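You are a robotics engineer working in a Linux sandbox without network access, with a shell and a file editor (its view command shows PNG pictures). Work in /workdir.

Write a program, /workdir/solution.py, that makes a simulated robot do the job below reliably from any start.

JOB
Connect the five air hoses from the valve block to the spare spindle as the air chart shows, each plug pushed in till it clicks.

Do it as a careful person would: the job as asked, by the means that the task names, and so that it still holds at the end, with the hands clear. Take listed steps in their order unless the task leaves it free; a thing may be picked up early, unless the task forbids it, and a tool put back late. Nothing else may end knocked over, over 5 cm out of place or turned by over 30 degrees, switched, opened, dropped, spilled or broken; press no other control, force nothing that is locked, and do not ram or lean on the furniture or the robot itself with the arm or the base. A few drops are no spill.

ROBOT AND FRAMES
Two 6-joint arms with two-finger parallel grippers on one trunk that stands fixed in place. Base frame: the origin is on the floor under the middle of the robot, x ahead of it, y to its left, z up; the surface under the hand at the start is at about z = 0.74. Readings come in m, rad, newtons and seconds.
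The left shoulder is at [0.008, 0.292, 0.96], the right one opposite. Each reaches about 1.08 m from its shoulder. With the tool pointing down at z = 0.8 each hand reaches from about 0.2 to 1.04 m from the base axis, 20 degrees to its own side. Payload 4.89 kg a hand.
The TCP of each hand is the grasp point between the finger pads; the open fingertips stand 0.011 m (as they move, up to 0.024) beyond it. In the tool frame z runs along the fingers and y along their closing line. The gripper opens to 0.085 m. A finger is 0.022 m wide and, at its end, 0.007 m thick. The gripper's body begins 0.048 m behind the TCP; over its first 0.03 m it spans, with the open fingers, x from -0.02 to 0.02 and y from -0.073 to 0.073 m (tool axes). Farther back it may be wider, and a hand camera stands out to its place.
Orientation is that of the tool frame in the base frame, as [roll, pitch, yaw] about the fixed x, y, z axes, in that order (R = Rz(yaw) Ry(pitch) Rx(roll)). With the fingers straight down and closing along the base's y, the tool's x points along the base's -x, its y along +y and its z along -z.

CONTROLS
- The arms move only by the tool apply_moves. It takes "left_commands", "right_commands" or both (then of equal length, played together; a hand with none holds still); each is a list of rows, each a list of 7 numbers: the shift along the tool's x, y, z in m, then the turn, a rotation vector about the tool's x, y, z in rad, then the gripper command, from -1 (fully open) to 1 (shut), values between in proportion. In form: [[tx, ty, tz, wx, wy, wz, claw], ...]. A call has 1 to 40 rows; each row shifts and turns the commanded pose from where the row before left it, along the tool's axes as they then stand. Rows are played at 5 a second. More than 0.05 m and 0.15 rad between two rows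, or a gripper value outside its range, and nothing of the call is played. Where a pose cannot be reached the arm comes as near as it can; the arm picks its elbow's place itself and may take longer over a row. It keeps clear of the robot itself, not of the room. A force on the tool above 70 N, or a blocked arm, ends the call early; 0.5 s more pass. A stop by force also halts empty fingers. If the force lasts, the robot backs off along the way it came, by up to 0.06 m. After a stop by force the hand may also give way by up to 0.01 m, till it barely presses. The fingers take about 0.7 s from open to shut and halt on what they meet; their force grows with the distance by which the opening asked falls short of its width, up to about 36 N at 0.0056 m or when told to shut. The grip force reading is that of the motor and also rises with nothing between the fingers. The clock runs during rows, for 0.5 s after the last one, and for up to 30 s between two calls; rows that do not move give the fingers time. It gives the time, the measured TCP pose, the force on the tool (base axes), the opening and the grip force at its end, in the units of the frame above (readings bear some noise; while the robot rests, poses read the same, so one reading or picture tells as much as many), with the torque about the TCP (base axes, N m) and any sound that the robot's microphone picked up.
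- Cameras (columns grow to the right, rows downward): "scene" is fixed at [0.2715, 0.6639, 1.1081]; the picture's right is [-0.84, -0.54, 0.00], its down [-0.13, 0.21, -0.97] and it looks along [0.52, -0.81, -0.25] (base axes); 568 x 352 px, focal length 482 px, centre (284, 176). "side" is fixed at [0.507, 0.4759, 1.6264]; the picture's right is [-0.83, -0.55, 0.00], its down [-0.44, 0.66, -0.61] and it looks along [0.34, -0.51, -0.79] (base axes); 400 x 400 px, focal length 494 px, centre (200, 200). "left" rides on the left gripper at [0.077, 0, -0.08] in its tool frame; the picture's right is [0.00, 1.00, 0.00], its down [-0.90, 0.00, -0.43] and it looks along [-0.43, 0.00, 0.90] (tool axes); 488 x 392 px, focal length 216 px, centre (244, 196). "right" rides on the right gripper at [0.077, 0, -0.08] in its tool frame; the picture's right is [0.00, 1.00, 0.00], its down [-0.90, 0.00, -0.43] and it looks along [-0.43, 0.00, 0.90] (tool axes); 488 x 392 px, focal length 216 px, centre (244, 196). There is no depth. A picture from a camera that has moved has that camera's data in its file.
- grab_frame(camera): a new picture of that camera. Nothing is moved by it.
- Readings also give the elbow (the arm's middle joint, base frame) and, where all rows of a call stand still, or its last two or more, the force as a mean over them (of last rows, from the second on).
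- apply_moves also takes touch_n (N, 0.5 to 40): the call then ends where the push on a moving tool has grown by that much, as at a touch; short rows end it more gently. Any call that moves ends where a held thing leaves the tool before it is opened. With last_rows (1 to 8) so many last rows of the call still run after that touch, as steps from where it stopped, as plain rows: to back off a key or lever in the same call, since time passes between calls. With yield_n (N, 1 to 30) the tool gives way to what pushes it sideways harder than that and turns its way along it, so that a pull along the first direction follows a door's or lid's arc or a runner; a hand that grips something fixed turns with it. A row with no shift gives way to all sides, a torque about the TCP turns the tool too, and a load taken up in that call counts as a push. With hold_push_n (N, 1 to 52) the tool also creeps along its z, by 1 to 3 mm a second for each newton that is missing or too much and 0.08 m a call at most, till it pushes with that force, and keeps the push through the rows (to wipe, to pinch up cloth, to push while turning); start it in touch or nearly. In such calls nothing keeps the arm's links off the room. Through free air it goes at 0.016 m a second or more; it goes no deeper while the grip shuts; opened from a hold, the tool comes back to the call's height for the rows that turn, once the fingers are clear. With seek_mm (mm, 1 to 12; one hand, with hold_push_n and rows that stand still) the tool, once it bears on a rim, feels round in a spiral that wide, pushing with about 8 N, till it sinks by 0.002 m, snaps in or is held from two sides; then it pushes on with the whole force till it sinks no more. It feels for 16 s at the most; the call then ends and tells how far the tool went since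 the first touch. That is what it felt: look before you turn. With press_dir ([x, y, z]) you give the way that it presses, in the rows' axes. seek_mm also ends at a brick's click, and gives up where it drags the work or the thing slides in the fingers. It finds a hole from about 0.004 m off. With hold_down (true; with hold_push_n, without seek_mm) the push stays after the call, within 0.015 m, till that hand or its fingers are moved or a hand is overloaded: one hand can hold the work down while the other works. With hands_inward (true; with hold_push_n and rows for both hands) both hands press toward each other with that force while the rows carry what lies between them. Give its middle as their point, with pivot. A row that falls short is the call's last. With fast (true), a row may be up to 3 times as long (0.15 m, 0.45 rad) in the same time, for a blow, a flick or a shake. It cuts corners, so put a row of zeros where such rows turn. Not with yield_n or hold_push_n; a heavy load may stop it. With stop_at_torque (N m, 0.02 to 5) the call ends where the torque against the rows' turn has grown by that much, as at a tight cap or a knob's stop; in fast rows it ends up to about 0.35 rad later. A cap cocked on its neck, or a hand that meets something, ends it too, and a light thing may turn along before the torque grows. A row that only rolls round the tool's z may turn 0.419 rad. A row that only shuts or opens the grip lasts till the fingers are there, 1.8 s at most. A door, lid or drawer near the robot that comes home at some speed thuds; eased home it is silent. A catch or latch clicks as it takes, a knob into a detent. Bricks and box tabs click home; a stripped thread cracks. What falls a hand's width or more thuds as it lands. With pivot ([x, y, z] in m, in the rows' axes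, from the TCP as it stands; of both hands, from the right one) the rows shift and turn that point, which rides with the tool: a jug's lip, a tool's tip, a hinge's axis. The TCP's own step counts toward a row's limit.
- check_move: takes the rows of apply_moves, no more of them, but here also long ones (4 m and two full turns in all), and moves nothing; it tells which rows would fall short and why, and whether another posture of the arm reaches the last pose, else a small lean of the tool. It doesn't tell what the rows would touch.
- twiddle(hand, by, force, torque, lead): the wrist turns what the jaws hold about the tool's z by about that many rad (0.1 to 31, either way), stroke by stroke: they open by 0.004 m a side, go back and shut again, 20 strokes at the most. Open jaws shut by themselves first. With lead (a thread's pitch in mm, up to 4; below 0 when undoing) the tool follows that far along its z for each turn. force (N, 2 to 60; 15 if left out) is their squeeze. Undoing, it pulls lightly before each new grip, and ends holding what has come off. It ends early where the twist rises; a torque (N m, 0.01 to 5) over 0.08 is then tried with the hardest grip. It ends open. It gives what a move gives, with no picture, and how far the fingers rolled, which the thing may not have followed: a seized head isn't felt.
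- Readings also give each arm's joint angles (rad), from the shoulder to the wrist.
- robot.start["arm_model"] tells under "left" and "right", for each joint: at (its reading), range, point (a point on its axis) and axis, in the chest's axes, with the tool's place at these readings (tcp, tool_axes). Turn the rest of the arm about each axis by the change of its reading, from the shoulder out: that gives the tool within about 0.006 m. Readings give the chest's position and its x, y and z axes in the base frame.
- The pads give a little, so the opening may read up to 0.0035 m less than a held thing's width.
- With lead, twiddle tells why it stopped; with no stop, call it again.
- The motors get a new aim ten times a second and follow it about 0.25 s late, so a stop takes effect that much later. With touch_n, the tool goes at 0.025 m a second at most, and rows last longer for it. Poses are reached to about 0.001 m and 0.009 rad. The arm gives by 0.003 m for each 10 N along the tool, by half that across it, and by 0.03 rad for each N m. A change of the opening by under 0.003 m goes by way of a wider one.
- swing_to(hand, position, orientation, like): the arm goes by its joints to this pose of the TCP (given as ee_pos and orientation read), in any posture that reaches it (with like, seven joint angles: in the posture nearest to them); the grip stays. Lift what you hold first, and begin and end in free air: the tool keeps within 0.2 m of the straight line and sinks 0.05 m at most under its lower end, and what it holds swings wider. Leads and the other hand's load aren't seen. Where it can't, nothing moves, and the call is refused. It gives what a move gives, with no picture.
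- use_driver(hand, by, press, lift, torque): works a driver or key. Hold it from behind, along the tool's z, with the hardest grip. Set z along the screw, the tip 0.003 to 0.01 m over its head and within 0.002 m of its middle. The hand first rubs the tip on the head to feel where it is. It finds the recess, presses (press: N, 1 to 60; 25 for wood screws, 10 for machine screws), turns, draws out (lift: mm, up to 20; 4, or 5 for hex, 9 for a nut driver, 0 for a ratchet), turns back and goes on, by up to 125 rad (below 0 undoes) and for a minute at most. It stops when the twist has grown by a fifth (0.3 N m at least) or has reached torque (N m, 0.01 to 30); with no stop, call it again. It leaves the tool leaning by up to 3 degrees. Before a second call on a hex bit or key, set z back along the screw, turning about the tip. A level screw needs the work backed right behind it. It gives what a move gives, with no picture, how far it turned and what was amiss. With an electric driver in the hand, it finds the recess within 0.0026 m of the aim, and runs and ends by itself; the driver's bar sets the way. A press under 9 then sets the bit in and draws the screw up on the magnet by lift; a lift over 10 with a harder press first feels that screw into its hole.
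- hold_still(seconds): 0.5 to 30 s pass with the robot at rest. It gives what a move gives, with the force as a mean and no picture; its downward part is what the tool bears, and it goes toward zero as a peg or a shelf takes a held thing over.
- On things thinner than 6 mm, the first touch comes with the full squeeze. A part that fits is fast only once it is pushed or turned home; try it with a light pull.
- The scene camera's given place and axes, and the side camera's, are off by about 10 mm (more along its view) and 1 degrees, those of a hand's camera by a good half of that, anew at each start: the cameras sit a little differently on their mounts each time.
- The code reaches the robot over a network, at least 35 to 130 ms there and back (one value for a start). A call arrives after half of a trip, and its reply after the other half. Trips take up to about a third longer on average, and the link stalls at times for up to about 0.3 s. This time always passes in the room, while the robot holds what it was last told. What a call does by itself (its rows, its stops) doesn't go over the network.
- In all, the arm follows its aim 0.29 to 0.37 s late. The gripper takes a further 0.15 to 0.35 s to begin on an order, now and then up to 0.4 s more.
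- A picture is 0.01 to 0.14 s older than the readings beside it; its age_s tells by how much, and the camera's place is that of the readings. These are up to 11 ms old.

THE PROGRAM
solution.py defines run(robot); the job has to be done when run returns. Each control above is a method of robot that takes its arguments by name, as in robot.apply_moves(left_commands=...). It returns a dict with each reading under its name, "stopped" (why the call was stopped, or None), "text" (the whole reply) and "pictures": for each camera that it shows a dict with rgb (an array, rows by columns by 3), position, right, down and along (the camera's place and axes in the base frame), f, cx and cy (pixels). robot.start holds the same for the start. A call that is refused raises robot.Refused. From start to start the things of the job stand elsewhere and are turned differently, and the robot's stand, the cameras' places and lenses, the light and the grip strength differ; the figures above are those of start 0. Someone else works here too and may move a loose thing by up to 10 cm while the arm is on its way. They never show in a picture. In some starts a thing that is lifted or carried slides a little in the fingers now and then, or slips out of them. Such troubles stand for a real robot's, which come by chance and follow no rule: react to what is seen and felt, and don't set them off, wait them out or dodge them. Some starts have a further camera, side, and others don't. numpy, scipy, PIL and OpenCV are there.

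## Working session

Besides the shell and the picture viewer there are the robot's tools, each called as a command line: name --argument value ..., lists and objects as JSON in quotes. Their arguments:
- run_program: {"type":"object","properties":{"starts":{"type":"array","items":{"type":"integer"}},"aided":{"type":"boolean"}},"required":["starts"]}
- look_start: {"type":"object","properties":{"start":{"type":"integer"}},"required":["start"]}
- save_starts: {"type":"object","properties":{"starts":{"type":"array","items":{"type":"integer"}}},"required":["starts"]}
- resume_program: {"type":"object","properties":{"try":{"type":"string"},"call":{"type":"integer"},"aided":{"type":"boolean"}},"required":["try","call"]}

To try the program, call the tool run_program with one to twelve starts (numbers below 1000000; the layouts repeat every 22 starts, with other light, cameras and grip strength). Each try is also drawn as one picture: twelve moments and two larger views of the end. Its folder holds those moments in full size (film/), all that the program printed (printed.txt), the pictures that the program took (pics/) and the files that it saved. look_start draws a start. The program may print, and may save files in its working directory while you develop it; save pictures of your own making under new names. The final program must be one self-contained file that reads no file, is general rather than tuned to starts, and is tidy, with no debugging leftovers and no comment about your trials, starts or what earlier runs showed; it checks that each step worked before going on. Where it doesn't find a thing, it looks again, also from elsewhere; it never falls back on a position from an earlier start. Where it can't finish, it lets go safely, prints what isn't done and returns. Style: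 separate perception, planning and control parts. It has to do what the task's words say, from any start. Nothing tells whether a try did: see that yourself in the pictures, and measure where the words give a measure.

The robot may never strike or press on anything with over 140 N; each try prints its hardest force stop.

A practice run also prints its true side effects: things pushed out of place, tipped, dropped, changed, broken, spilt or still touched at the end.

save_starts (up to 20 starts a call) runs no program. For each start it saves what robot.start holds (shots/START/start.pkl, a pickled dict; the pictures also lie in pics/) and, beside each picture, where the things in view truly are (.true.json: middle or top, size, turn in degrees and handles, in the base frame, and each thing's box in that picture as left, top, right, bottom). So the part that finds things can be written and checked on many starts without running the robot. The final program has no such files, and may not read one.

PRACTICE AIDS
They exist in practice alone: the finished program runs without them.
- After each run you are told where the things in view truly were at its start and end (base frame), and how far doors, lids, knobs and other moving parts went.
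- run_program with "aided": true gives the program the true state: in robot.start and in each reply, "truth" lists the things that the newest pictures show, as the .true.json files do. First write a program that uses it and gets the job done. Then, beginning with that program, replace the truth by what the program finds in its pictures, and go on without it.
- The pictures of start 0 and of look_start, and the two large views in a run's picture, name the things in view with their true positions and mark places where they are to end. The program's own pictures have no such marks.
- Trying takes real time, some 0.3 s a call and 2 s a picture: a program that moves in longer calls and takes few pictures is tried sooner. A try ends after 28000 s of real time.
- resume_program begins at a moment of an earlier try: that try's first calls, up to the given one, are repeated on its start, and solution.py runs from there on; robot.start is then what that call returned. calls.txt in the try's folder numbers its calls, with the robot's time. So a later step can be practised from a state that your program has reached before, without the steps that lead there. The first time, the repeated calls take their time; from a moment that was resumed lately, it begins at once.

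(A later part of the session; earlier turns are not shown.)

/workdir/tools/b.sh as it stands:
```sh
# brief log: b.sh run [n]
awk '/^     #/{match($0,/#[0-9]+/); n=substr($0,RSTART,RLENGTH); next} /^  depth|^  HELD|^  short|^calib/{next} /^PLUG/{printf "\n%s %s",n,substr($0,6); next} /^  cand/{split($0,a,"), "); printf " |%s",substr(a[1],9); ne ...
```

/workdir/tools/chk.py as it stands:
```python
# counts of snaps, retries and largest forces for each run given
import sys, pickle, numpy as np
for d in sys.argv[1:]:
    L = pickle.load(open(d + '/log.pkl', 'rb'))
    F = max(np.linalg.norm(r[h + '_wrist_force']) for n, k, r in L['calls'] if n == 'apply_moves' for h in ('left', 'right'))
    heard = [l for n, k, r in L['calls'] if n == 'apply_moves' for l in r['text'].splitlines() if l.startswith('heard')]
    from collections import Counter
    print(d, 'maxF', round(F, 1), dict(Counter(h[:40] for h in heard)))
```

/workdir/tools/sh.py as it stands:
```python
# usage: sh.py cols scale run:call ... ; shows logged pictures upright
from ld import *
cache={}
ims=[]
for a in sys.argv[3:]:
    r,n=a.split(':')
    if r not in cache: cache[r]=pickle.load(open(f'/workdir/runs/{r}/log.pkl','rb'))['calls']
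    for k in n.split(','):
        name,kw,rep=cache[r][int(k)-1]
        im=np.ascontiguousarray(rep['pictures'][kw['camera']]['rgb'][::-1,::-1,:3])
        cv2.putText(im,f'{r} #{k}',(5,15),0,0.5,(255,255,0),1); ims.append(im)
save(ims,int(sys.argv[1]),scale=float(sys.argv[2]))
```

```bash
cd /workdir; python3 tools/chk.py runs/024_* | cut -c1-160; grep -c "PLUG swap" runs/024_*/debug.txt | tr '\n' ' '; sh tools/b.sh 024_start238 24 | cut -c1-250; sh tools/b.sh 024_start348 40 | tail -n +8 | cut -c1-250
```

```text
runs/024_start172 maxF 24.1 {'heard: snap': 10}
runs/024_start194 maxF 4.5 {'heard: snap': 10}
runs/024_start216 maxF 22.7 {'heard: snap': 10}
runs/024_start238 maxF 23.9 {'heard: snap': 9, 'heard: thud': 1}
runs/024_start260 maxF 6.4 {'heard: snap': 10}
runs/024_start282 maxF 5.3 {'heard: snap': 10}
runs/024_start304 maxF 6.0 {'heard: snap': 10}
runs/024_start326 maxF 5.7 {'heard: snap': 10}
runs/024_start348 maxF 23.1 {'heard: snap': 11, 'heard: pop': 1}
runs/024_start370 maxF 11.0 {'heard: snap': 10}
runs/024_start392 maxF 7.5 {'heard: snap': 10}
runs/024_start414 maxF 5.3 {'heard: snap': 10}
runs/024_start172/debug.txt:0 runs/024_start194/debug.txt:0 runs/024_start216/debug.txt:0 runs/024_start238/debug.txt:0 runs/024_start260/debug.txt:0 runs/024_start282/debug.txt:0 runs/024_start304/debug.txt:0 runs/024_start326/debug.txt:0 runs/024_start348/debug.txt:0 runs/024_start370/debug.txt:0 runs/024_start392/debug.txt:0 runs/024_start414/debug.txt:1  ; edge {'r': [], 'o': [], 'y': [], 'g': [(0.64, 0.078)], 'b': [(0.69, 0.056)]}
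#23 secure blue |(0.82, [0.641, -0.426], -1.61 c0.84 ; grasp r [ 0.64 -0.423] [ 0. 0. -1.] h -1.61 r 0.008 o 28 cost 0.08 fit None ; resting [ 0.706 -0.431] -1.61 |(0.86, [0.746, 0.311], 1.57
#38 valve orange 0 |(0.84, [0.745, 0.312], 1.57 c0.88 ; grasp l [0.746 0.307] [ 0. 0. -1.] h 1.57 r 0.008 o 28 cost 0.0 fit 0 ; edge {'r': [], 'o': [], 'y': [], 'g': [(0.65, 0.076)], 'b': [(0.65, 0.118)]} |(0.81, [0.67, 0.343], 1.57
#57 valve green 0 |(0.81, [0.67, 0.344], 1.57 c0.84 ; grasp l [0.67 0.339] [ 0. 0. -1.] h 1.57 r 0.008 o 28 cost 0.0 fit 0 ; edge {'r': [], 'o': [], 'y': [], 'g': [(0.6, 0.062)], 'b': [(0.67, 0.118)]} |(0.76, [0.801, 0.282], 1.64
#76 valve yellow 0 |(0.8, [0.8, 0.281], 1.64 c0.85 ; grasp l [0.8 0.278] [ 0. 0. -1.] h 1.64 r 0.008 o 28 cost 0.0 fit 0 ; edge {'r': [], 'o': [], 'y': [], 'g': [(0.6, 0.062)], 'b': [(0.67, 0.118)]} |(0.82, [0.76, 0.206], 1.57
#95 valve red 0 |(0.83, [0.76, 0.206], 1.57 c0.85 ; grasp l [0.76 0.204] [ 0. 0. -1.] h 1.57 r 0.008 o 28 cost 0.0 fit 0 ; edge {'r': [], 'o': [], 'y': [], 'g': [(0.6, 0.062)], 'b': [(0.67, 0.118)]}
#112 valve blue 0 |(0.83, [0.654, 0.197], 1.43 c0.85 ; grasp l [0.654 0.194] [ 0. 0. -1.] h 1.43 r 0.008 o 28 cost 0.0 fit 0 ; edge {'r': [], 'o': [], 'y': [], 'g': [(0.61, 0.068)], 'b': [(0.63, 0.092)]} |(0.84, [0.766, -0.416], -1.54)]
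#132 spindle red 0 |(0.84, [0.767, -0.417], -1.54)] c0.87 ; grasp r [ 0.767 -0.414] [ 0. 0. -1.] h -1.54 r 0.008 o 28 cost 0.0 fit 0 ; edge {'r': [], 'o': [], 'y': [], 'g': [(0.63, 0.068)], 'b': [(0.61, 0.088)]} |(0.74, [0.673, -0.337], -1.34
#152 spindle blue 0 |(0.74, [0.673, -0.336], -1.34 c0.78 ; grasp r [ 0.679 -0.367] [ 0. 0. -1.] h -1.38 r 0.0037 o 13 cost 0.13 fit None ; resting [ 0.741 -0.353] -1.38
#164 spindle blue 1 |(0.82, [0.733, -0.324], -1.2 ; grasp r [ 0.696 -0.235] [ 0. 0. -1.] h -1.16 r 0.003 o 18 cost 0.17 fit None ; resting [ 0.758 -0.126] -1.16
#176 spindle blue 2 |(0.8, [0.795, -0.222], -0.79 c0.84 ; grasp r [ 0.793 -0.221] [ 0. 0. -1.] h -0.75 r 0.008 o 28 cost 0.0 fit 0 ; edge {'r': [], 'o': [], 'y': [], 'g': [], 'b': []} |(0.63, [0.815, -0.195], -0.59 |(0.49, [0.876, 0.059], -1.57 |(0.5
#200 spindle green 0 |(0.63, [0.816, -0.195], -0.52 |(0.44, [0.875, 0.06], -1.57 |(0.53, [0.816, -0.192], -0.52 c0.54 ; hidden 0.8259401 0.54686385 ; grasp r [ 0.787 -0.181] [ 0.19 0.03 -0.98] h -0.54 r 0.005 o 22 cost 0.25 fit None ; resting [ 0.773
#216 spindle green 1 |(0.69, [0.807, -0.206], 2.46 c0.69 ; grasp r [ 0.781 -0.19 ] [ 0. 0. -1.] h 2.53 r 0.005 o 22 cost 0.13 fit None ; resting [ 0.712 -0.288] 2.53
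#228 spindle green 2 |(0.71, [0.807, -0.208], -0.68 ; grasp r [ 0.664 -0.121] [ 0. 0. -1.] h -0.52 r 0.003 o 18 cost 0.22 fit None ; resting [0.643 0.012] -0.52
#240 spindle green 3 |(0.79, [0.712, -0.092], -0.26 c0.84 ; grasp r [ 0.713 -0.101] [ 0. 0. -1.] h -0.16 r 0.008 o 28 cost 0.08 fit 0 ; edge {'r': [], 'o': [], 'y': [], 'g': [], 'b': []} |(0.6, [0.874, 0.015], -1.64 |(0.55, [0.876, -0.004], 0.0 |]
#266 spindle orange 0 |(0.6, [0.874, 0.015], -1.64 |(0.51, [0.876, -0.004], 0.0 |] c0.49 ; hidden 0.0 0.0 ;Trying again: the orange hose does not lie as it seemed to.
#274 spindle orange 1 |(0.61, [0.874, 0.015], -1.64 |(0.54, [0.876, -0.003], 0.0 |] ; grasp r [ 0.642 -0.072] [ 0. 0. -1.] h 0.55 r 0.003 o 18 cost 0.15 fit None ; resting [ 0.745 -0.287] 0.54
#290 spindle orange 2 |(0.59, [0.874, 0.014], -1.75 |(0.52, [0.875, -0.005], 0.03 |(0.45, [0.626, -0.107], 0.72)] ;Trying again: the orange hose does not lie as it seemed to.
#298 spindle orange 3 |(0.61, [0.874, 0.014], -1.64 |(0.52, [0.876, -0.005], 0.03 |(0.43, [0.603, -0.133], -2.22 c0.45 ; hidden 0.23874405 0.0 ;Trying again: the orange hose does not lie as it seemed to. ; edge {'r': [], 'o': [], 'y': [], 'g': [], 'b
#308 spindle yellow 0 |(0.81, [0.858, -0.424], -1.05 c0.87 ; grasp r [ 0.854 -0.422] [ 0.1 0.06 -0.99] h -1.05 r 0.008 o 22 cost 0.03 fit 0 ;Trying again: the fingers shut on nothing.
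#318 spindle yellow 1 |(0.8, [0.86, -0.423], -1.01 ; grasp r [ 0.818 -0.357] [ 0. 0. -1.] h -0.97 r 0.003 o 18 cost 0.16 fit None ; resting [ 0.754 -0.338] -0.97
#330 spindle yellow 2 |(0.81, [0.813, -0.427], -0.86 c0.87 ; grasp r [ 0.81 -0.424] [ 0. 0. -1.] h -0.89 r 0.008 o 28 cost 0.0 fit 0
#346 spindle orange 4 |(0.6, [0.875, 0.014], -1.64 |(0.53, [0.876, -0.004], 0.03 |(0.44, [0.618, -0.116], 0.79)] c0.47 ; hidden 0.37199393 0.36780974 ;Trying again: the orange hose does not lie as it seemed to.
#354 spindle orange 5 |(0.61, [0.873, 0.014], -1.64 |(0.55, [0.875, -0.005], 0.03 |(0.46, [0.626, -0.107], 0.72)] c0.47 ; hidden 0.21283606 0.21064273 ;Trying again: the orange hose does not lie as it seemed to.
#147 spindle red 0 |(0.85, [0.765, -0.416], -1.54 c0.88 ; grasp r [ 0.765 -0.413] [ 0. 0. -1.] h -1.54 r 0.008 o 28 cost 0.0 fit 0 ; edge {'r': [], 'o': [], 'y': [], 'g': [(0.62, 0.066)], 'b': [(0.6, 0.084)]} |(0.74, [0.67, -0.337], -1.38
#167 spindle blue 0 |(0.74, [0.671, -0.337], -1.38 c0.78 ; grasp r [ 0.676 -0.367] [ 0. 0. -1.] h -1.38 r 0.0037 o 13 cost 0.13 fit None ; resting [ 0.741 -0.364] -1.38
#179 spindle blue 1 |(0.81, [0.737, -0.333], -1.24 ; grasp r [ 0.702 -0.244] [ 0. 0. -1.] h -1.18 r 0.003 o 18 cost 0.17 fit None ; resting [ 0.76 -0.125] -1.18
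#191 spindle blue 2 |(0.77, [0.806, -0.215], -0.79 c0.85 ; grasp r [ 0.803 -0.214] [ 0. 0. -1.] h -0.75 r 0.008 o 22 cost 0.01 fit 0 ; edge {'r': [], 'o': [], 'y': [], 'g': [], 'b': []} |(0.58, [0.81, -0.189], -0.63 |(0.47, [0.875, 0.06], -1.64 |(0.5
#217 spindle green 0 |(0.59, [0.81, -0.188], -0.63 |(0.48, [0.875, 0.059], 1.47 |(0.54, [0.812, -0.187], -0.52 c0.63 ; hidden 0.8637812 0.662403 ; grasp r [ 0.785 -0.173] [ 0.07 0.1 -0.99] h -0.63 r 0.005 o 16 cost 0.22 fit None ;Trying again: the fi
#231 spindle green 1 |(0.42, [0.813, -0.183], -0.52 |(0.77, [0.813, -0.184], -0.49 ; grasp r [ 0.634 -0.086] [ 0. 0. -1.] h -0.61 r 0.003 o 18 cost 0.25 fit None ; resting [ 0.634 -0.086] -0.61
#245 spindle green 2 |(0.4, [0.715, -0.131], 2.62 |(0.67, [0.812, -0.186], -0.45 ; grasp r [ 0.619 -0.078] [ 0. 0. -1.] h -0.73 r 0.003 o 18 cost 0.26 fit None ; resting [ 0.619 -0.078] -0.73
#259 spindle green 3 |(0.45, [0.812, -0.188], -0.56 |(0.59, [0.811, -0.188], -0.45 |(0.56, [0.811, -0.188], 0.03 ;Trying again: the green hose does not lie as it seemed to. ; edge {'r': [], 'o': [], 'y': [], 'g': [], 'b': []}
#269 spindle orange 0 |(0.85, [0.82, -0.457], -0.79 c0.88 ; grasp r [ 0.816 -0.454] [ 0. 0. -1.] h -0.79 r 0.008 o 28 cost 0.0 fit 0
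#285 spindle green 4 |(0.48, [0.811, -0.189], -0.56 |(0.57, [0.811, -0.188], -0.45 |(0.57, [0.812, -0.188], 0.0 ; grasp r [ 0.643 -0.107] [ 0. 0. -1.] h -0.54 r 0.003 o 18 cost 0.23 fit None ; resting [ 0.628 -0.014] -0.54
#301 spindle green 5 |(0.82, [0.713, -0.132], -0.33 c0.82 ; grasp r [ 0.715 -0.144] [ 0. 0. -1.] h -0.35 r 0.008 o 28 cost 0.07 fit 0 ;Trying again: the green plug has slid in the fingers. ; resting [ 0.762 -0.084] -0.35
#317 spindle green 6 |(0.76, [0.76, -0.081], -0.07 c0.84 ; grasp r [ 0.757 -0.082] [ 0. 0. -1.] h 0.02 r 0.008 o 28 cost 0.0 fit 0 ; edge {'r': [], 'o': [], 'y': [], 'g': [], 'b': []}
#337 spindle yellow 0 |(0.83, [0.861, -0.429], -1.05 c0.88 ; grasp r [ 0.854 -0.429] [ 0.21 0.11 -0.97] h -1.08 r 0.008 o 22 cost 0.14 fit None ; resting [ 0.79 -0.434] -1.08
#349 spindle yellow 1 |(0.84, [0.796, -0.437], -1.05 c0.87 ; grasp r [ 0.794 -0.435] [ 0. 0. -1.] h -1.05 r 0.008 o 28 cost 0.0 fit 0 ; gaps {'red': (-0.1), 'orange': (1.4), 'yellow': (-1.1), 'green': (-0.1), 'blue': (-0.1)} ; gaps {'red': (-0.6), 'o
#373 valve orange 0 ; gaps {'orange': None} ; gaps {'orange': None} |(0.68, [0.768, 0.031], 0.49 c0.57 ; hidden 0.82241476 0.5141555 ; grasp l [0.742 0.017] [ 0. 0. -1.] h 0.49 r 0.005 o 22 cost 0.2 fit None ;Trying again: the fingers came down on so
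#385 valve orange 1 |(0.57, [0.716, -0.001], 0.49 |(0.72, [0.769, 0.021], 0.3 c0.83 ; grasp l [0.766 0.021] [ 0. 0. -1.] h 0.3 r 0.008 o 28 cost 0.07 fit 0 ;Trying again: the orange plug did not click in.
#405 valve orange 2 ; gaps {'orange': (6.4)} ; gaps {'orange': (6.4)}
#419 valve orange 3 ; gaps {'orange': (-7.0)} ;Trying again: the orange plug is not in its port.
#426 valve orange 4 |(0.61, [0.869, -0.045], -0.03 |(0.65, [0.87, -0.028], -0.1 |(0.69, [0.645, -0.048], -3.07 c0.48 ; hidden 0.27137205 0.14611697 ;Trying again: the orange hose does not lie as it seemed to.
#434 valve orange 5 |(0.62, [0.869, -0.046], -0.07 |(0.63, [0.87, -0.027], -0.07 |(0.68, [0.645, -0.047], -3.07 c0.46 ; hidden 0.28978083 0.16622566 ;Trying again: the orange hose does not lie as it seemed to.
#442 valve orange 6 |(0.6, [0.869, -0.046], -0.07 |(0.54, [0.813, -0.342], 2.83 |(0.69, [0.645, -0.048], -3.07 c0.47 ; hidden 0.26818433 0.13228872 ;Trying again: the orange hose does not lie as it seemed to.
#450 valve orange 7 |(0.61, [0.869, -0.046], -0.03 |(0.62, [0.874, -0.352], 1.68 |(0.69, [0.643, -0.048], -3.04 c0.47 ; hidden 0.30396038 0.18161339 ;Trying again: the orange hose does not lie as it seemed to.
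#458 valve orange 8 |(0.62, [0.87, -0.046], -0.03 |(0.61, [0.874, -0.352], 1.68 |(0.69, [0.645, -0.048], -3.07 c0.48 ; hidden 0.25444365 0.11759183 ;Trying again: the orange hose does not lie as it seemed to.
#466 valve orange 9 |(0.61, [0.869, -0.045], -0.03 |(0.62, [0.874, -0.351], 1.64 |(0.7, [0.645, -0.048], -3.07 c0.47 ; hidden 0.28068134 0.15347031 ;Trying again: the orange hose does not lie as it seemed to.
#474 valve orange 10 |(0.62, [0.868, -0.046], -0.07 |(0.61, [0.874, -0.351], 1.68 |(0.69, [0.645, -0.048], -3.07 c0.47 ; hidden 0.26953202 0.15079193 ;Trying again: the orange hose does not lie as it seemed to.
#482 valve orange 11 |(0.6, [0.869, -0.045], -0.03 |(0.65, [0.871, -0.028], -0.1 |(0.71, [0.643, -0.047], -3.04 c0.48 ; hidden 0.3016495 0.1625107 ;Trying again: the orange hose does not lie as it seemed to. ; gaps {'red': (0.4), 'orange': (1.9), 'ye
#499 valve orange 0 ; gaps {'orange': (5.9)} ; gaps {'orange': (5.9)} ; gaps {'red': (0.4), 'orange': (1.4), 'yellow': (0.4), 'green': (-0.1), 'blue': (0.9)} ; gaps {'red': (-0.6), 'orange': (1.4), 'yellow': (-0.1), 'green': (-1.1), 'blue': (-1.6)} ;
```

```bash
cd /workdir/tools; python3 sh.py 4 0.95 024_start238:154,166,178,202,218,230,242,268,272,276,292,300; grep -n "thud" ../runs/024_start238/debug.txt | cut -c1-200;  grep -n "pop" ../runs/024_start348/debug.txt | cut -c1-200
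```

```text
374:     #241 t=553.0 r n=11 [0.7652, -0.3606, 1.0034] w 0.0843 F [0.4, 0.3, -0.1]  ['heard: thud']
464:     #301 t=662.1 r n=10 [0.5901, -0.0149, 0.9003] w 0.015 F [2.1, -3.2, -1.4]  ['heard: pop']
```

View /workdir/v/a.png

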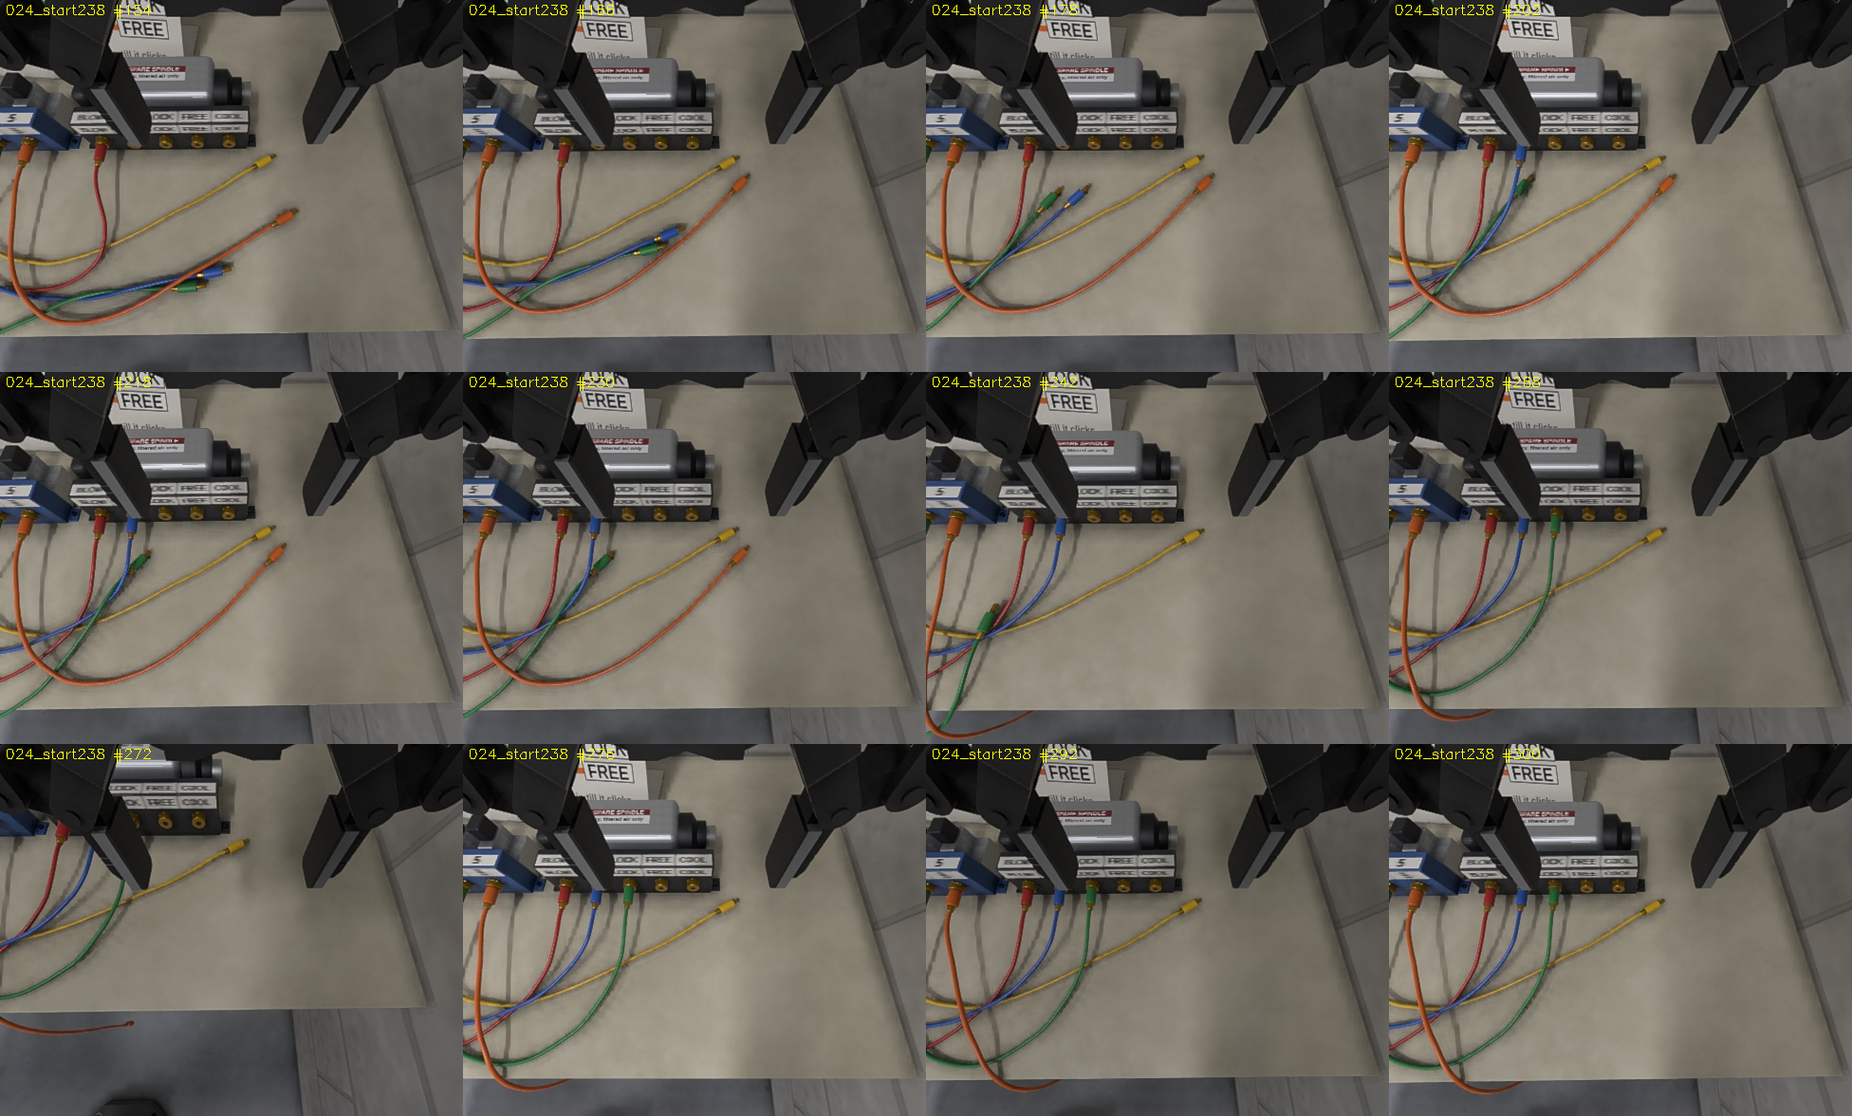

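```bash
cd /workdir/tools; python3 sh.py 4 0.95 024_start348:169,181,193,219,233,247,287,303,319,380,428,432; sed -n '/^PLUG spindle green 0/,/^PLUG spindle green 3/p' ../runs/024_start238/debug.txt | grep -v "cand\|grab" | cut -c1-130 | sed 's/stopped in row.*/STOP/'; sed -n '/^PLUG spindle green 4/,/^PLUG spindle green 5/p' ../runs/024_start348/debug.txt | grep -v "cand\|grab" | cut -c1-130 | sed 's/stopped in row.*/STOP/'
```

```text
PLUG spindle green 0
     #201 t=461.8 r n=4 [0.7623, -0.361, 1.0007] w 0.0849 F [0.1, 0.0, -0.7]  
     #203 t=465.1 r n=5 [0.7639, -0.1942, 0.9845] w 0.0849 F [0.6, 0.4, -0.3]  
     #205 t=469.3 r n=7 [0.6647, -0.4108, 0.9525] w 0.0849 F [0.3, 0.1, 0.0]  
     #207 t=473.3 r n=7 [0.7657, -0.1854, 0.8733] w 0.0849 F [-0.3, 0.5, 0.2]  
  close 0.54 [ 0.002  -0.0005  0.    ] 0.0
  hidden 0.8259401 0.54686385
  grasp r [ 0.787 -0.181] [ 0.19  0.03 -0.98] h -0.54 r 0.005 o 22 cost 0.25 fit None
     #209 t=475.9 r n=5 [0.7773, -0.1825, 0.8218] w 0.0221 F [-0.1, 0.1, 0.2]  
     #210 t=479.3 r n=12 [0.7877, -0.1796, 0.7671] w 0.0221 F [0.3, 0.2, 0.4] {'touch_n': 4} ["STOP
  short -0.0005
     #211 t=480.2 r n=1 [0.7865, -0.1799, 0.7683] w 0.0221 F [0.4, -0.5, 1.6]  
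     #212 t=481.7 r n=1 [0.7863, -0.1801, 0.7672] w 0.0104 F [-0.5, -0.5, 0.1]  
  resting [ 0.773 -0.213] -0.84
     #213 t=485.0 r n=9 [0.7774, -0.1953, 0.8061] w 0.0104 F [3.5, 0.0, -3.4] {'touch_n': 6.0} ["STOP
     #214 t=487.6 r n=7 [0.7769, -0.1958, 0.7748] w 0.0104 F [2.9, 0.5, 1.5] {'touch_n': 4} ["STOP
     #215 t=489.5 r n=1 [0.7759, -0.1959, 0.7738] w 0.0208 F [0.1, -0.6, -0.4]  
     #216 t=492.2 r n=10 [0.73, -0.1946, 0.9007] w 0.0208 F [0.6, 0.6, 0.6]  
PLUG spindle green 1
     #217 t=494.3 r n=7 [0.7584, -0.3649, 1.0013] w 0.0851 F [0.5, -0.4, -0.4]  
     #219 t=501.1 r n=19 [0.7756, -0.1995, 0.876] w 0.0851 F [0.6, -0.1, 0.0]  
  close 0.69 [0.0015 0.0015 0.    ] -3.07
  grasp r [ 0.781 -0.19 ] [ 0.  0. -1.] h 2.53 r 0.005 o 22 cost 0.13 fit None
     #221 t=503.8 r n=5 [0.7825, -0.1893, 0.818] w 0.0224 F [0.3, -0.1, -0.3]  
     #222 t=507.1 r n=12 [0.7816, -0.1904, 0.7638] w 0.0224 F [0.0, 0.6, 1.2] {'touch_n': 4} ["STOP
  short -0.0004
     #223 t=508.1 r n=1 [0.7805, -0.1894, 0.7641] w 0.0224 F [0.5, 0.1, 0.5]  
     #224 t=509.8 r n=1 [0.78, -0.1893, 0.7643] w 0.0094 F [-1.8, -0.6, 0.2]  
  resting [ 0.712 -0.288] 2.53
     #225 t=512.8 r n=16 [0.7779, -0.1967, 0.8036] w 0.0094 F [3.4, 0.0, -3.3] {'touch_n': 6.0} ["STOP
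     #226 t=515.0 r n=7 [0.7765, -0.1954, 0.7673] w 0.0094 F [-0.2, -0.7, 0.6] {'touch_n': 4} 
     #227 t=516.3 r n=1 [0.7764, -0.1954, 0.7673] w 0.0201 F [-0.1, -0.8, -0.9]  
     #228 t=519.2 r n=11 [0.7364, -0.1962, 0.9002] w 0.0201 F [0.0, -0.3, -0.6]  
PLUG spindle green 2
     #229 t=523.9 r n=20 [0.7616, -0.3635, 1.0016] w 0.0851 F [-0.1, -0.5, 0.3]  
     #231 t=528.0 r n=8 [0.6642, -0.1176, 0.8769] w 0.0851 F [-0.8, 0.9, -0.2]  
  grasp r [ 0.664 -0.121] [ 0.  0. -1.] h -0.52 r 0.003 o 18 cost 0.22 fit None
     #233 t=530.1 r n=5 [0.6638, -0.122, 0.8209] w 0.0176 F [-0.5, -0.4, 0.2]  
     #234 t=533.5 r n=13 [0.664, -0.1214, 0.7642] w 0.0176 F [0.4, -0.8, 0.6] {'touch_n': 4} ["STOP
  short 0.0
     #235 t=534.4 r n=1 [0.663, -0.1213, 0.7652] w 0.0176 F [0.7, -0.5, -0.2]  
     #236 t=535.9 r n=1 [0.663, -0.1213, 0.7653] w 0.0043 F [-0.6, 0.2, -0.4]  
  resting [0.643 0.012] -0.52
     #237 t=543.6 r n=18 [0.6426, 0.0113, 0.8034] w 0.0043 F [0.1, -1.0, -0.4] {'touch_n': 6.0} 
     #238 t=545.8 r n=7 [0.6437, 0.0113, 0.7664] w 0.0043 F [0.5, -0.6, 0.9] {'touch_n': 4} 
     #239 t=547.1 r n=1 [0.6436, 0.0112, 0.7665] w 0.0143 F [-1.0, 0.7, -0.2]  
     #240 t=550.1 r n=11 [0.6023, 0.0122, 0.8993] w 0.0143 F [0.4, -0.8, -0.9]  
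PLUG spindle green 3
PLUG spindle green 4
     #286 t=629.3 r n=4 [0.7587, -0.3625, 1.0012] w 0.0847 F [0.2, -0.8, 1.3]  
     #288 t=632.5 r n=5 [0.7586, -0.1926, 0.9803] w 0.0847 F [0.0, -0.1, -0.7]  
     #290 t=636.4 r n=7 [0.6621, -0.4126, 0.9527] w 0.0847 F [0.1, -0.3, -0.8]  
     #292 t=640.8 r n=9 [0.6451, -0.1061, 0.8746] w 0.0847 F [0.6, -0.1, -0.5]  
  grasp r [ 0.643 -0.107] [ 0.  0. -1.] h -0.54 r 0.003 o 18 cost 0.23 fit None
     #294 t=643.1 r n=5 [0.6436, -0.1067, 0.8189] w 0.018 F [0.3, -0.1, 0.2]  
     #295 t=646.4 r n=12 [0.6437, -0.1073, 0.7642] w 0.018 F [0.0, -0.1, 1.3] {'touch_n': 4} ["STOP
  short -0.0001
     #296 t=647.4 r n=1 [0.6437, -0.1072, 0.7642] w 0.018 F [0.1, 1.0, 0.1]  
     #297 t=648.8 r n=1 [0.6437, -0.1072, 0.7642] w 0.0047 F [0.0, 0.0, -0.6]  
  resting [ 0.628 -0.014] -0.54
     #298 t=655.0 r n=15 [0.6293, -0.0153, 0.8044] w 0.0047 F [5.9, -2.3, -0.9] {'touch_n': 6.0} 
     #299 t=657.5 r n=7 [0.6301, -0.0149, 0.77] w 0.0047 F [4.1, -1.5, 0.9] {'touch_n': 4} ["STOP
     #300 t=659.3 r n=1 [0.6311, -0.0152, 0.7703] w 0.0143 F [4.5, -3.1, 0.2]  
     #301 t=662.1 r n=10 [0.5901, -0.0149, 0.9003] w 0.015 F [2.1, -3.2, -1.4]  ['heard: pop']
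PLUG spindle green 5Traceback (most recent call last):
  File "/workdir/tools/sh.py", line 10, in <module>
    im=np.ascontiguousarray(rep['pictures'][kw['camera']]['rgb'][::-1,::-1,:3])
                                            ~~^^^^^^^^^^
KeyError: 'camera'
```

View /workdir/v/a.png

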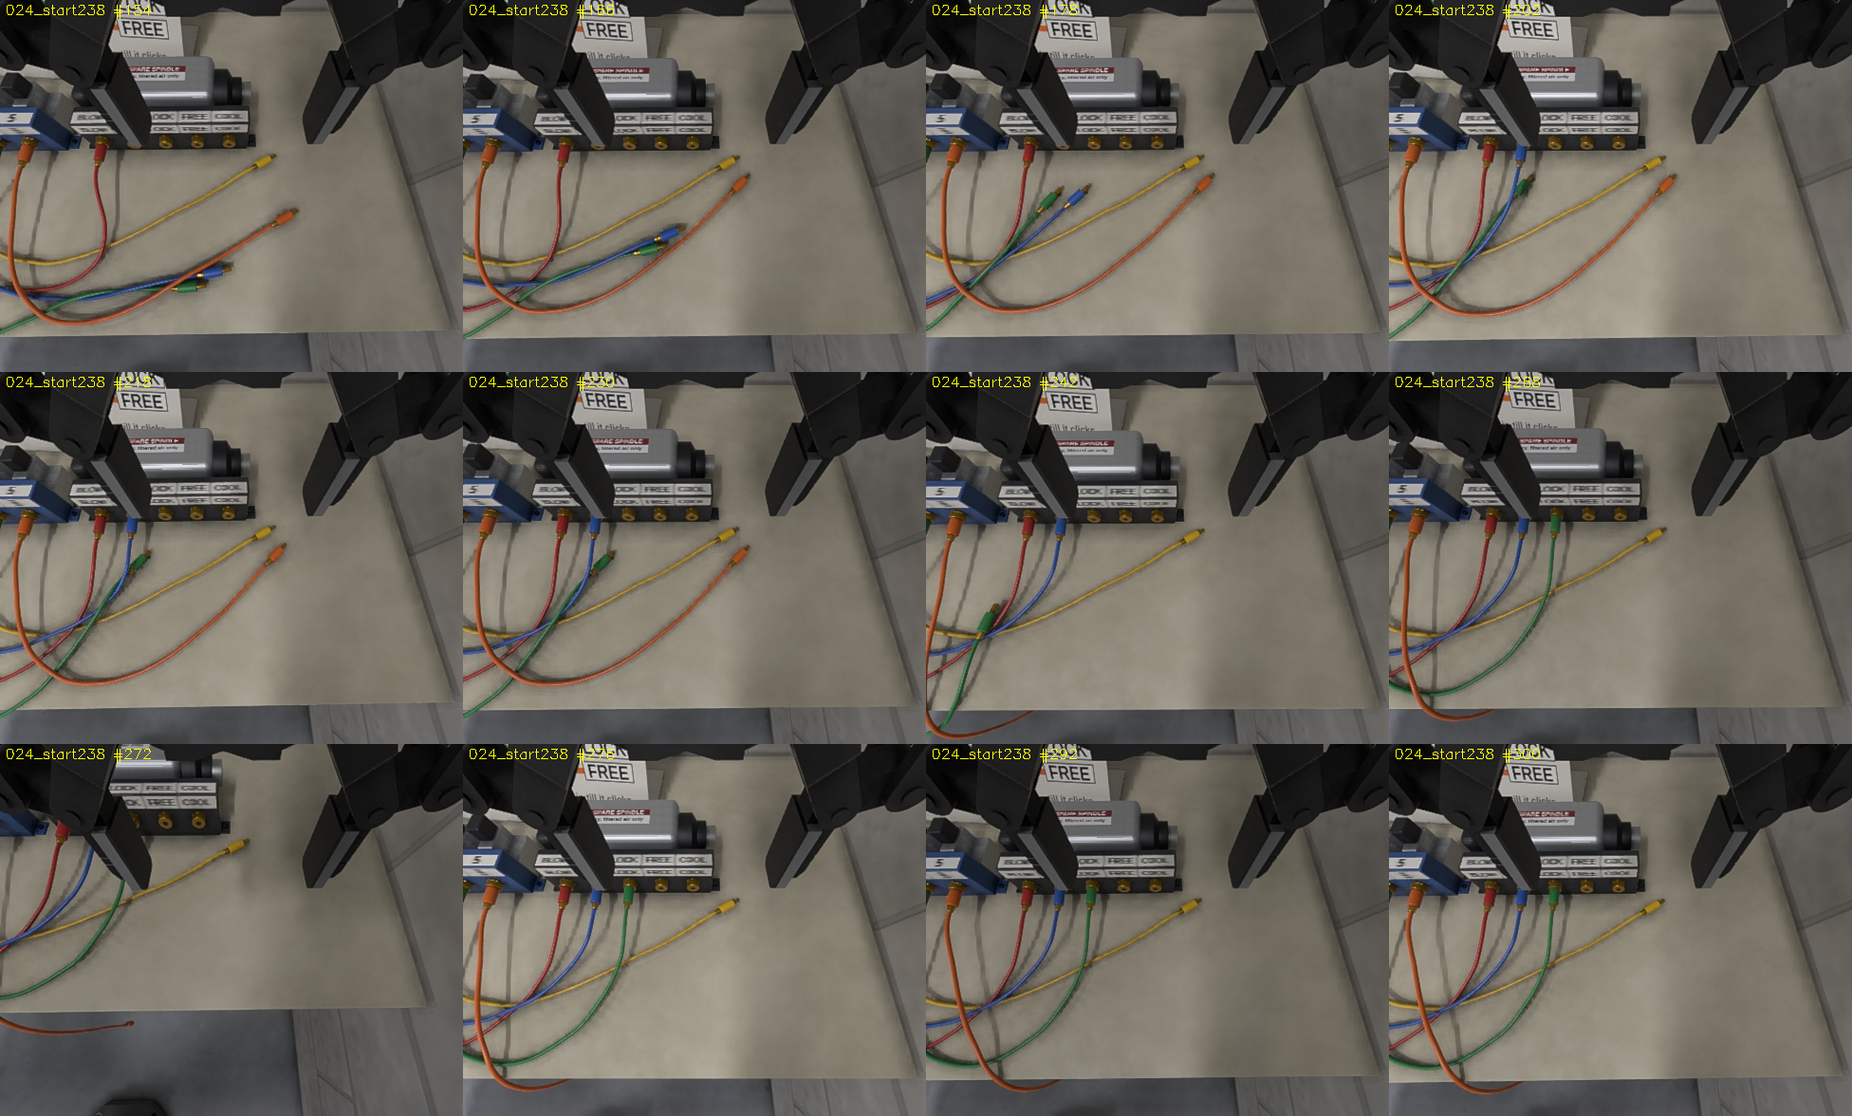

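```bash
cd /workdir/tools; python3 - <<'E'
s=open('sh.py').read()
s=s.replace("        name,kw,rep=cache[r][int(k)-1]\n","        k=int(k)\n        while cache[r][k-1][0]!='grab_frame': k+=1\n        name,kw,rep=cache[r][k-1]\n")
open('sh.py','w').write(s)
E
python3 sh.py 4 0.95 024_start348:169,181,193,219,233,247,287,303,319,378,428,432; sed -n '/^PLUG valve orange 1/,/^PLUG valve orange 4/p' ../runs/024_start348/debug.txt | head -70| grep -v "cand\|grab" | tail -48 | cut -c1-130 | sed 's/stopped in row.*/STOP/'
```

```text
     #395 t=865.3 l n=1 [0.7664, 0.0207, 0.7648] w 0.0157 F [-1.4, 0.2, 0.2]  
     #396 t=869.7 l n=5 [0.7669, 0.0207, 0.8542] w 0.0157 F [0.0, -0.3, -2.5] {'touch_n': 6.0} 
     #397 t=875.5 l n=8 [0.8308, -0.0169, 0.7993] w 0.0157 F [-3.1, 1.0, 1.4] {'touch_n': 6.0} 
  HELD [-0.0038  0.      0.0169] 1.6 0.0
     #399 t=876.9 l n=2 [0.836, -0.0174, 0.798] w 0.0157 F [-4.1, 1.6, 1.2]  
     #400 t=878.6 l n=10 [0.8455, -0.0175, 0.7981] w 0.0157 F [-3.0, 0.8, 0.6] {'touch_n': 6} ["STOP
  depth 0.0025 False [0.0025 0.0006 0.0003]
  depth 0.0025 False [0.0025 0.0006 0.0003]
     #401 t=882.4 l n=5 [0.8527, -0.0176, 0.8003] w 0.0157 F [-3.4, -0.7, 0.7] {'seek_mm': 7, 'hold_push_n': 25} ['the left tool w
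  depth 0.0085 False [0.0085 0.     0.0003]
     #402 t=886.8 l n=18 [0.855, -0.018, 0.7992] w 0.0157 F [-21.4, 1.5, 2.7] {'pivot': [-0.027258730569247245, 0.0, 0.01686506426
  depth 0.0106 False [ 0.0106  0.0001 -0.0013]
     #403 t=887.8 l n=1 [0.8546, -0.0179, 0.799] w 0.0157 F [-4.9, -1.6, -1.1]  
Trying again: the orange plug did not click in.
     #404 t=890.0 l n=1 [0.8538, -0.0185, 0.8004] w 0.025 F [-3.2, -1.9, 1.9]  
     #405 t=892.5 l n=9 [0.8183, -0.0083, 0.8982] w 0.025 F [-0.1, 0.9, 0.2]  
PLUG valve orange 2
     #406 t=894.1 l n=4 [0.8211, 0.0832, 0.9588] w 0.085 F [-0.3, -0.5, 0.3]  
  gaps {'orange': np.float64(6.4)}
     #408 t=895.7 l n=3 [0.8562, 0.1432, 0.9543] w 0.085 F [-0.7, 0.4, -0.4]  
  gaps {'orange': np.float64(6.4)}
     #410 t=897.7 l n=5 [0.8214, 0.0004, 0.8949] w 0.0277 F [-0.3, -0.4, 0.5]  
     #411 t=902.9 l n=22 [0.8532, -0.0181, 0.8008] w 0.0277 F [-0.9, 0.4, 2.8] {'touch_n': 4} 
     #412 t=904.2 l n=1 [0.8529, -0.0179, 0.7997] w 0.0161 F [-2.1, 4.4, 1.8]  
     #413 t=905.4 l n=5 [0.8532, -0.0177, 0.7999] w 0.0157 F [-0.8, 0.9, 0.1] {'touch_n': 6} ["STOP
  depth 0.0098 False [ 0.0098 -0.      0.0013]
     #414 t=907.2 l n=9 [0.8537, -0.0176, 0.7999] w 0.0157 F [-4.5, 3.3, 3.9] {'touch_n': 24} ["STOP
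  depth 0.0102 False [ 0.0102 -0.0001  0.0013]
     #415 t=925.1 l n=5 [0.8576, -0.0167, 0.803] w 0.0157 F [-3.3, 0.2, 0.6] {'seek_mm': 7, 'hold_push_n': 25} ['the left tool wen
  depth 0.0113 False [ 0.0113 -0.      0.0002]
     #416 t=926.5 l n=18 [0.8583, -0.0169, 0.8036] w 0.0157 F [-21.8, 5.1, 5.8] {'pivot': [-0.027, 0.0, 0.0172], 'hold_push_n': 25
  depth 0.0114 False [ 0.0114 -0.0001 -0.0001]
     #417 t=927.6 l n=1 [0.8579, -0.0169, 0.8031] w 0.0157 F [-3.3, -0.4, 1.4]  
     #418 t=929.8 l n=1 [0.8578, -0.0171, 0.8033] w 0.0258 F [-0.4, -2.3, 0.7]  
     #419 t=932.1 l n=8 [0.8246, -0.0076, 0.9001] w 0.0258 F [0.4, 0.1, 1.0]  
PLUG valve orange 3
     #420 t=934.5 l n=4 [0.8221, 0.0833, 0.9586] w 0.085 F [-0.1, -0.4, 0.1]  
  gaps {'orange': np.float64(-7.0)}
     #422 t=937.0 l n=4 [0.8348, -0.0003, 0.8951] w 0.028 F [-0.4, -0.1, 0.6]  
     #423 t=942.1 l n=22 [0.8667, -0.0171, 0.7989] w 0.028 F [-1.1, 0.1, 1.3] {'touch_n': 4} 
     #424 t=943.5 l n=1 [0.8669, -0.0179, 0.7983] w 0.0207 F [-1.6, 0.9, 1.5]  
Trying again: the orange plug is not in its port.
     #425 t=944.9 l n=1 [0.8674, -0.0175, 0.7979] w 0.0309 F [0.2, -0.5, 0.2]  
     #426 t=947.4 l n=9 [0.8271, -0.0077, 0.9001] w 0.0309 F [0.5, -0.1, 0.1]  
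PLUG valve orange 4
PLUG valve orange 10
     #475 t=1068.7 l n=23 [0.7582, 0.195, 1.0019] w 0.0851 F [0.4, 0.0, 0.2]  
     #477 t=1071.9 l n=5 [0.7587, 0.0242, 0.9812] w 0.0851 F [0.4, 0.6, 0.0]  
```

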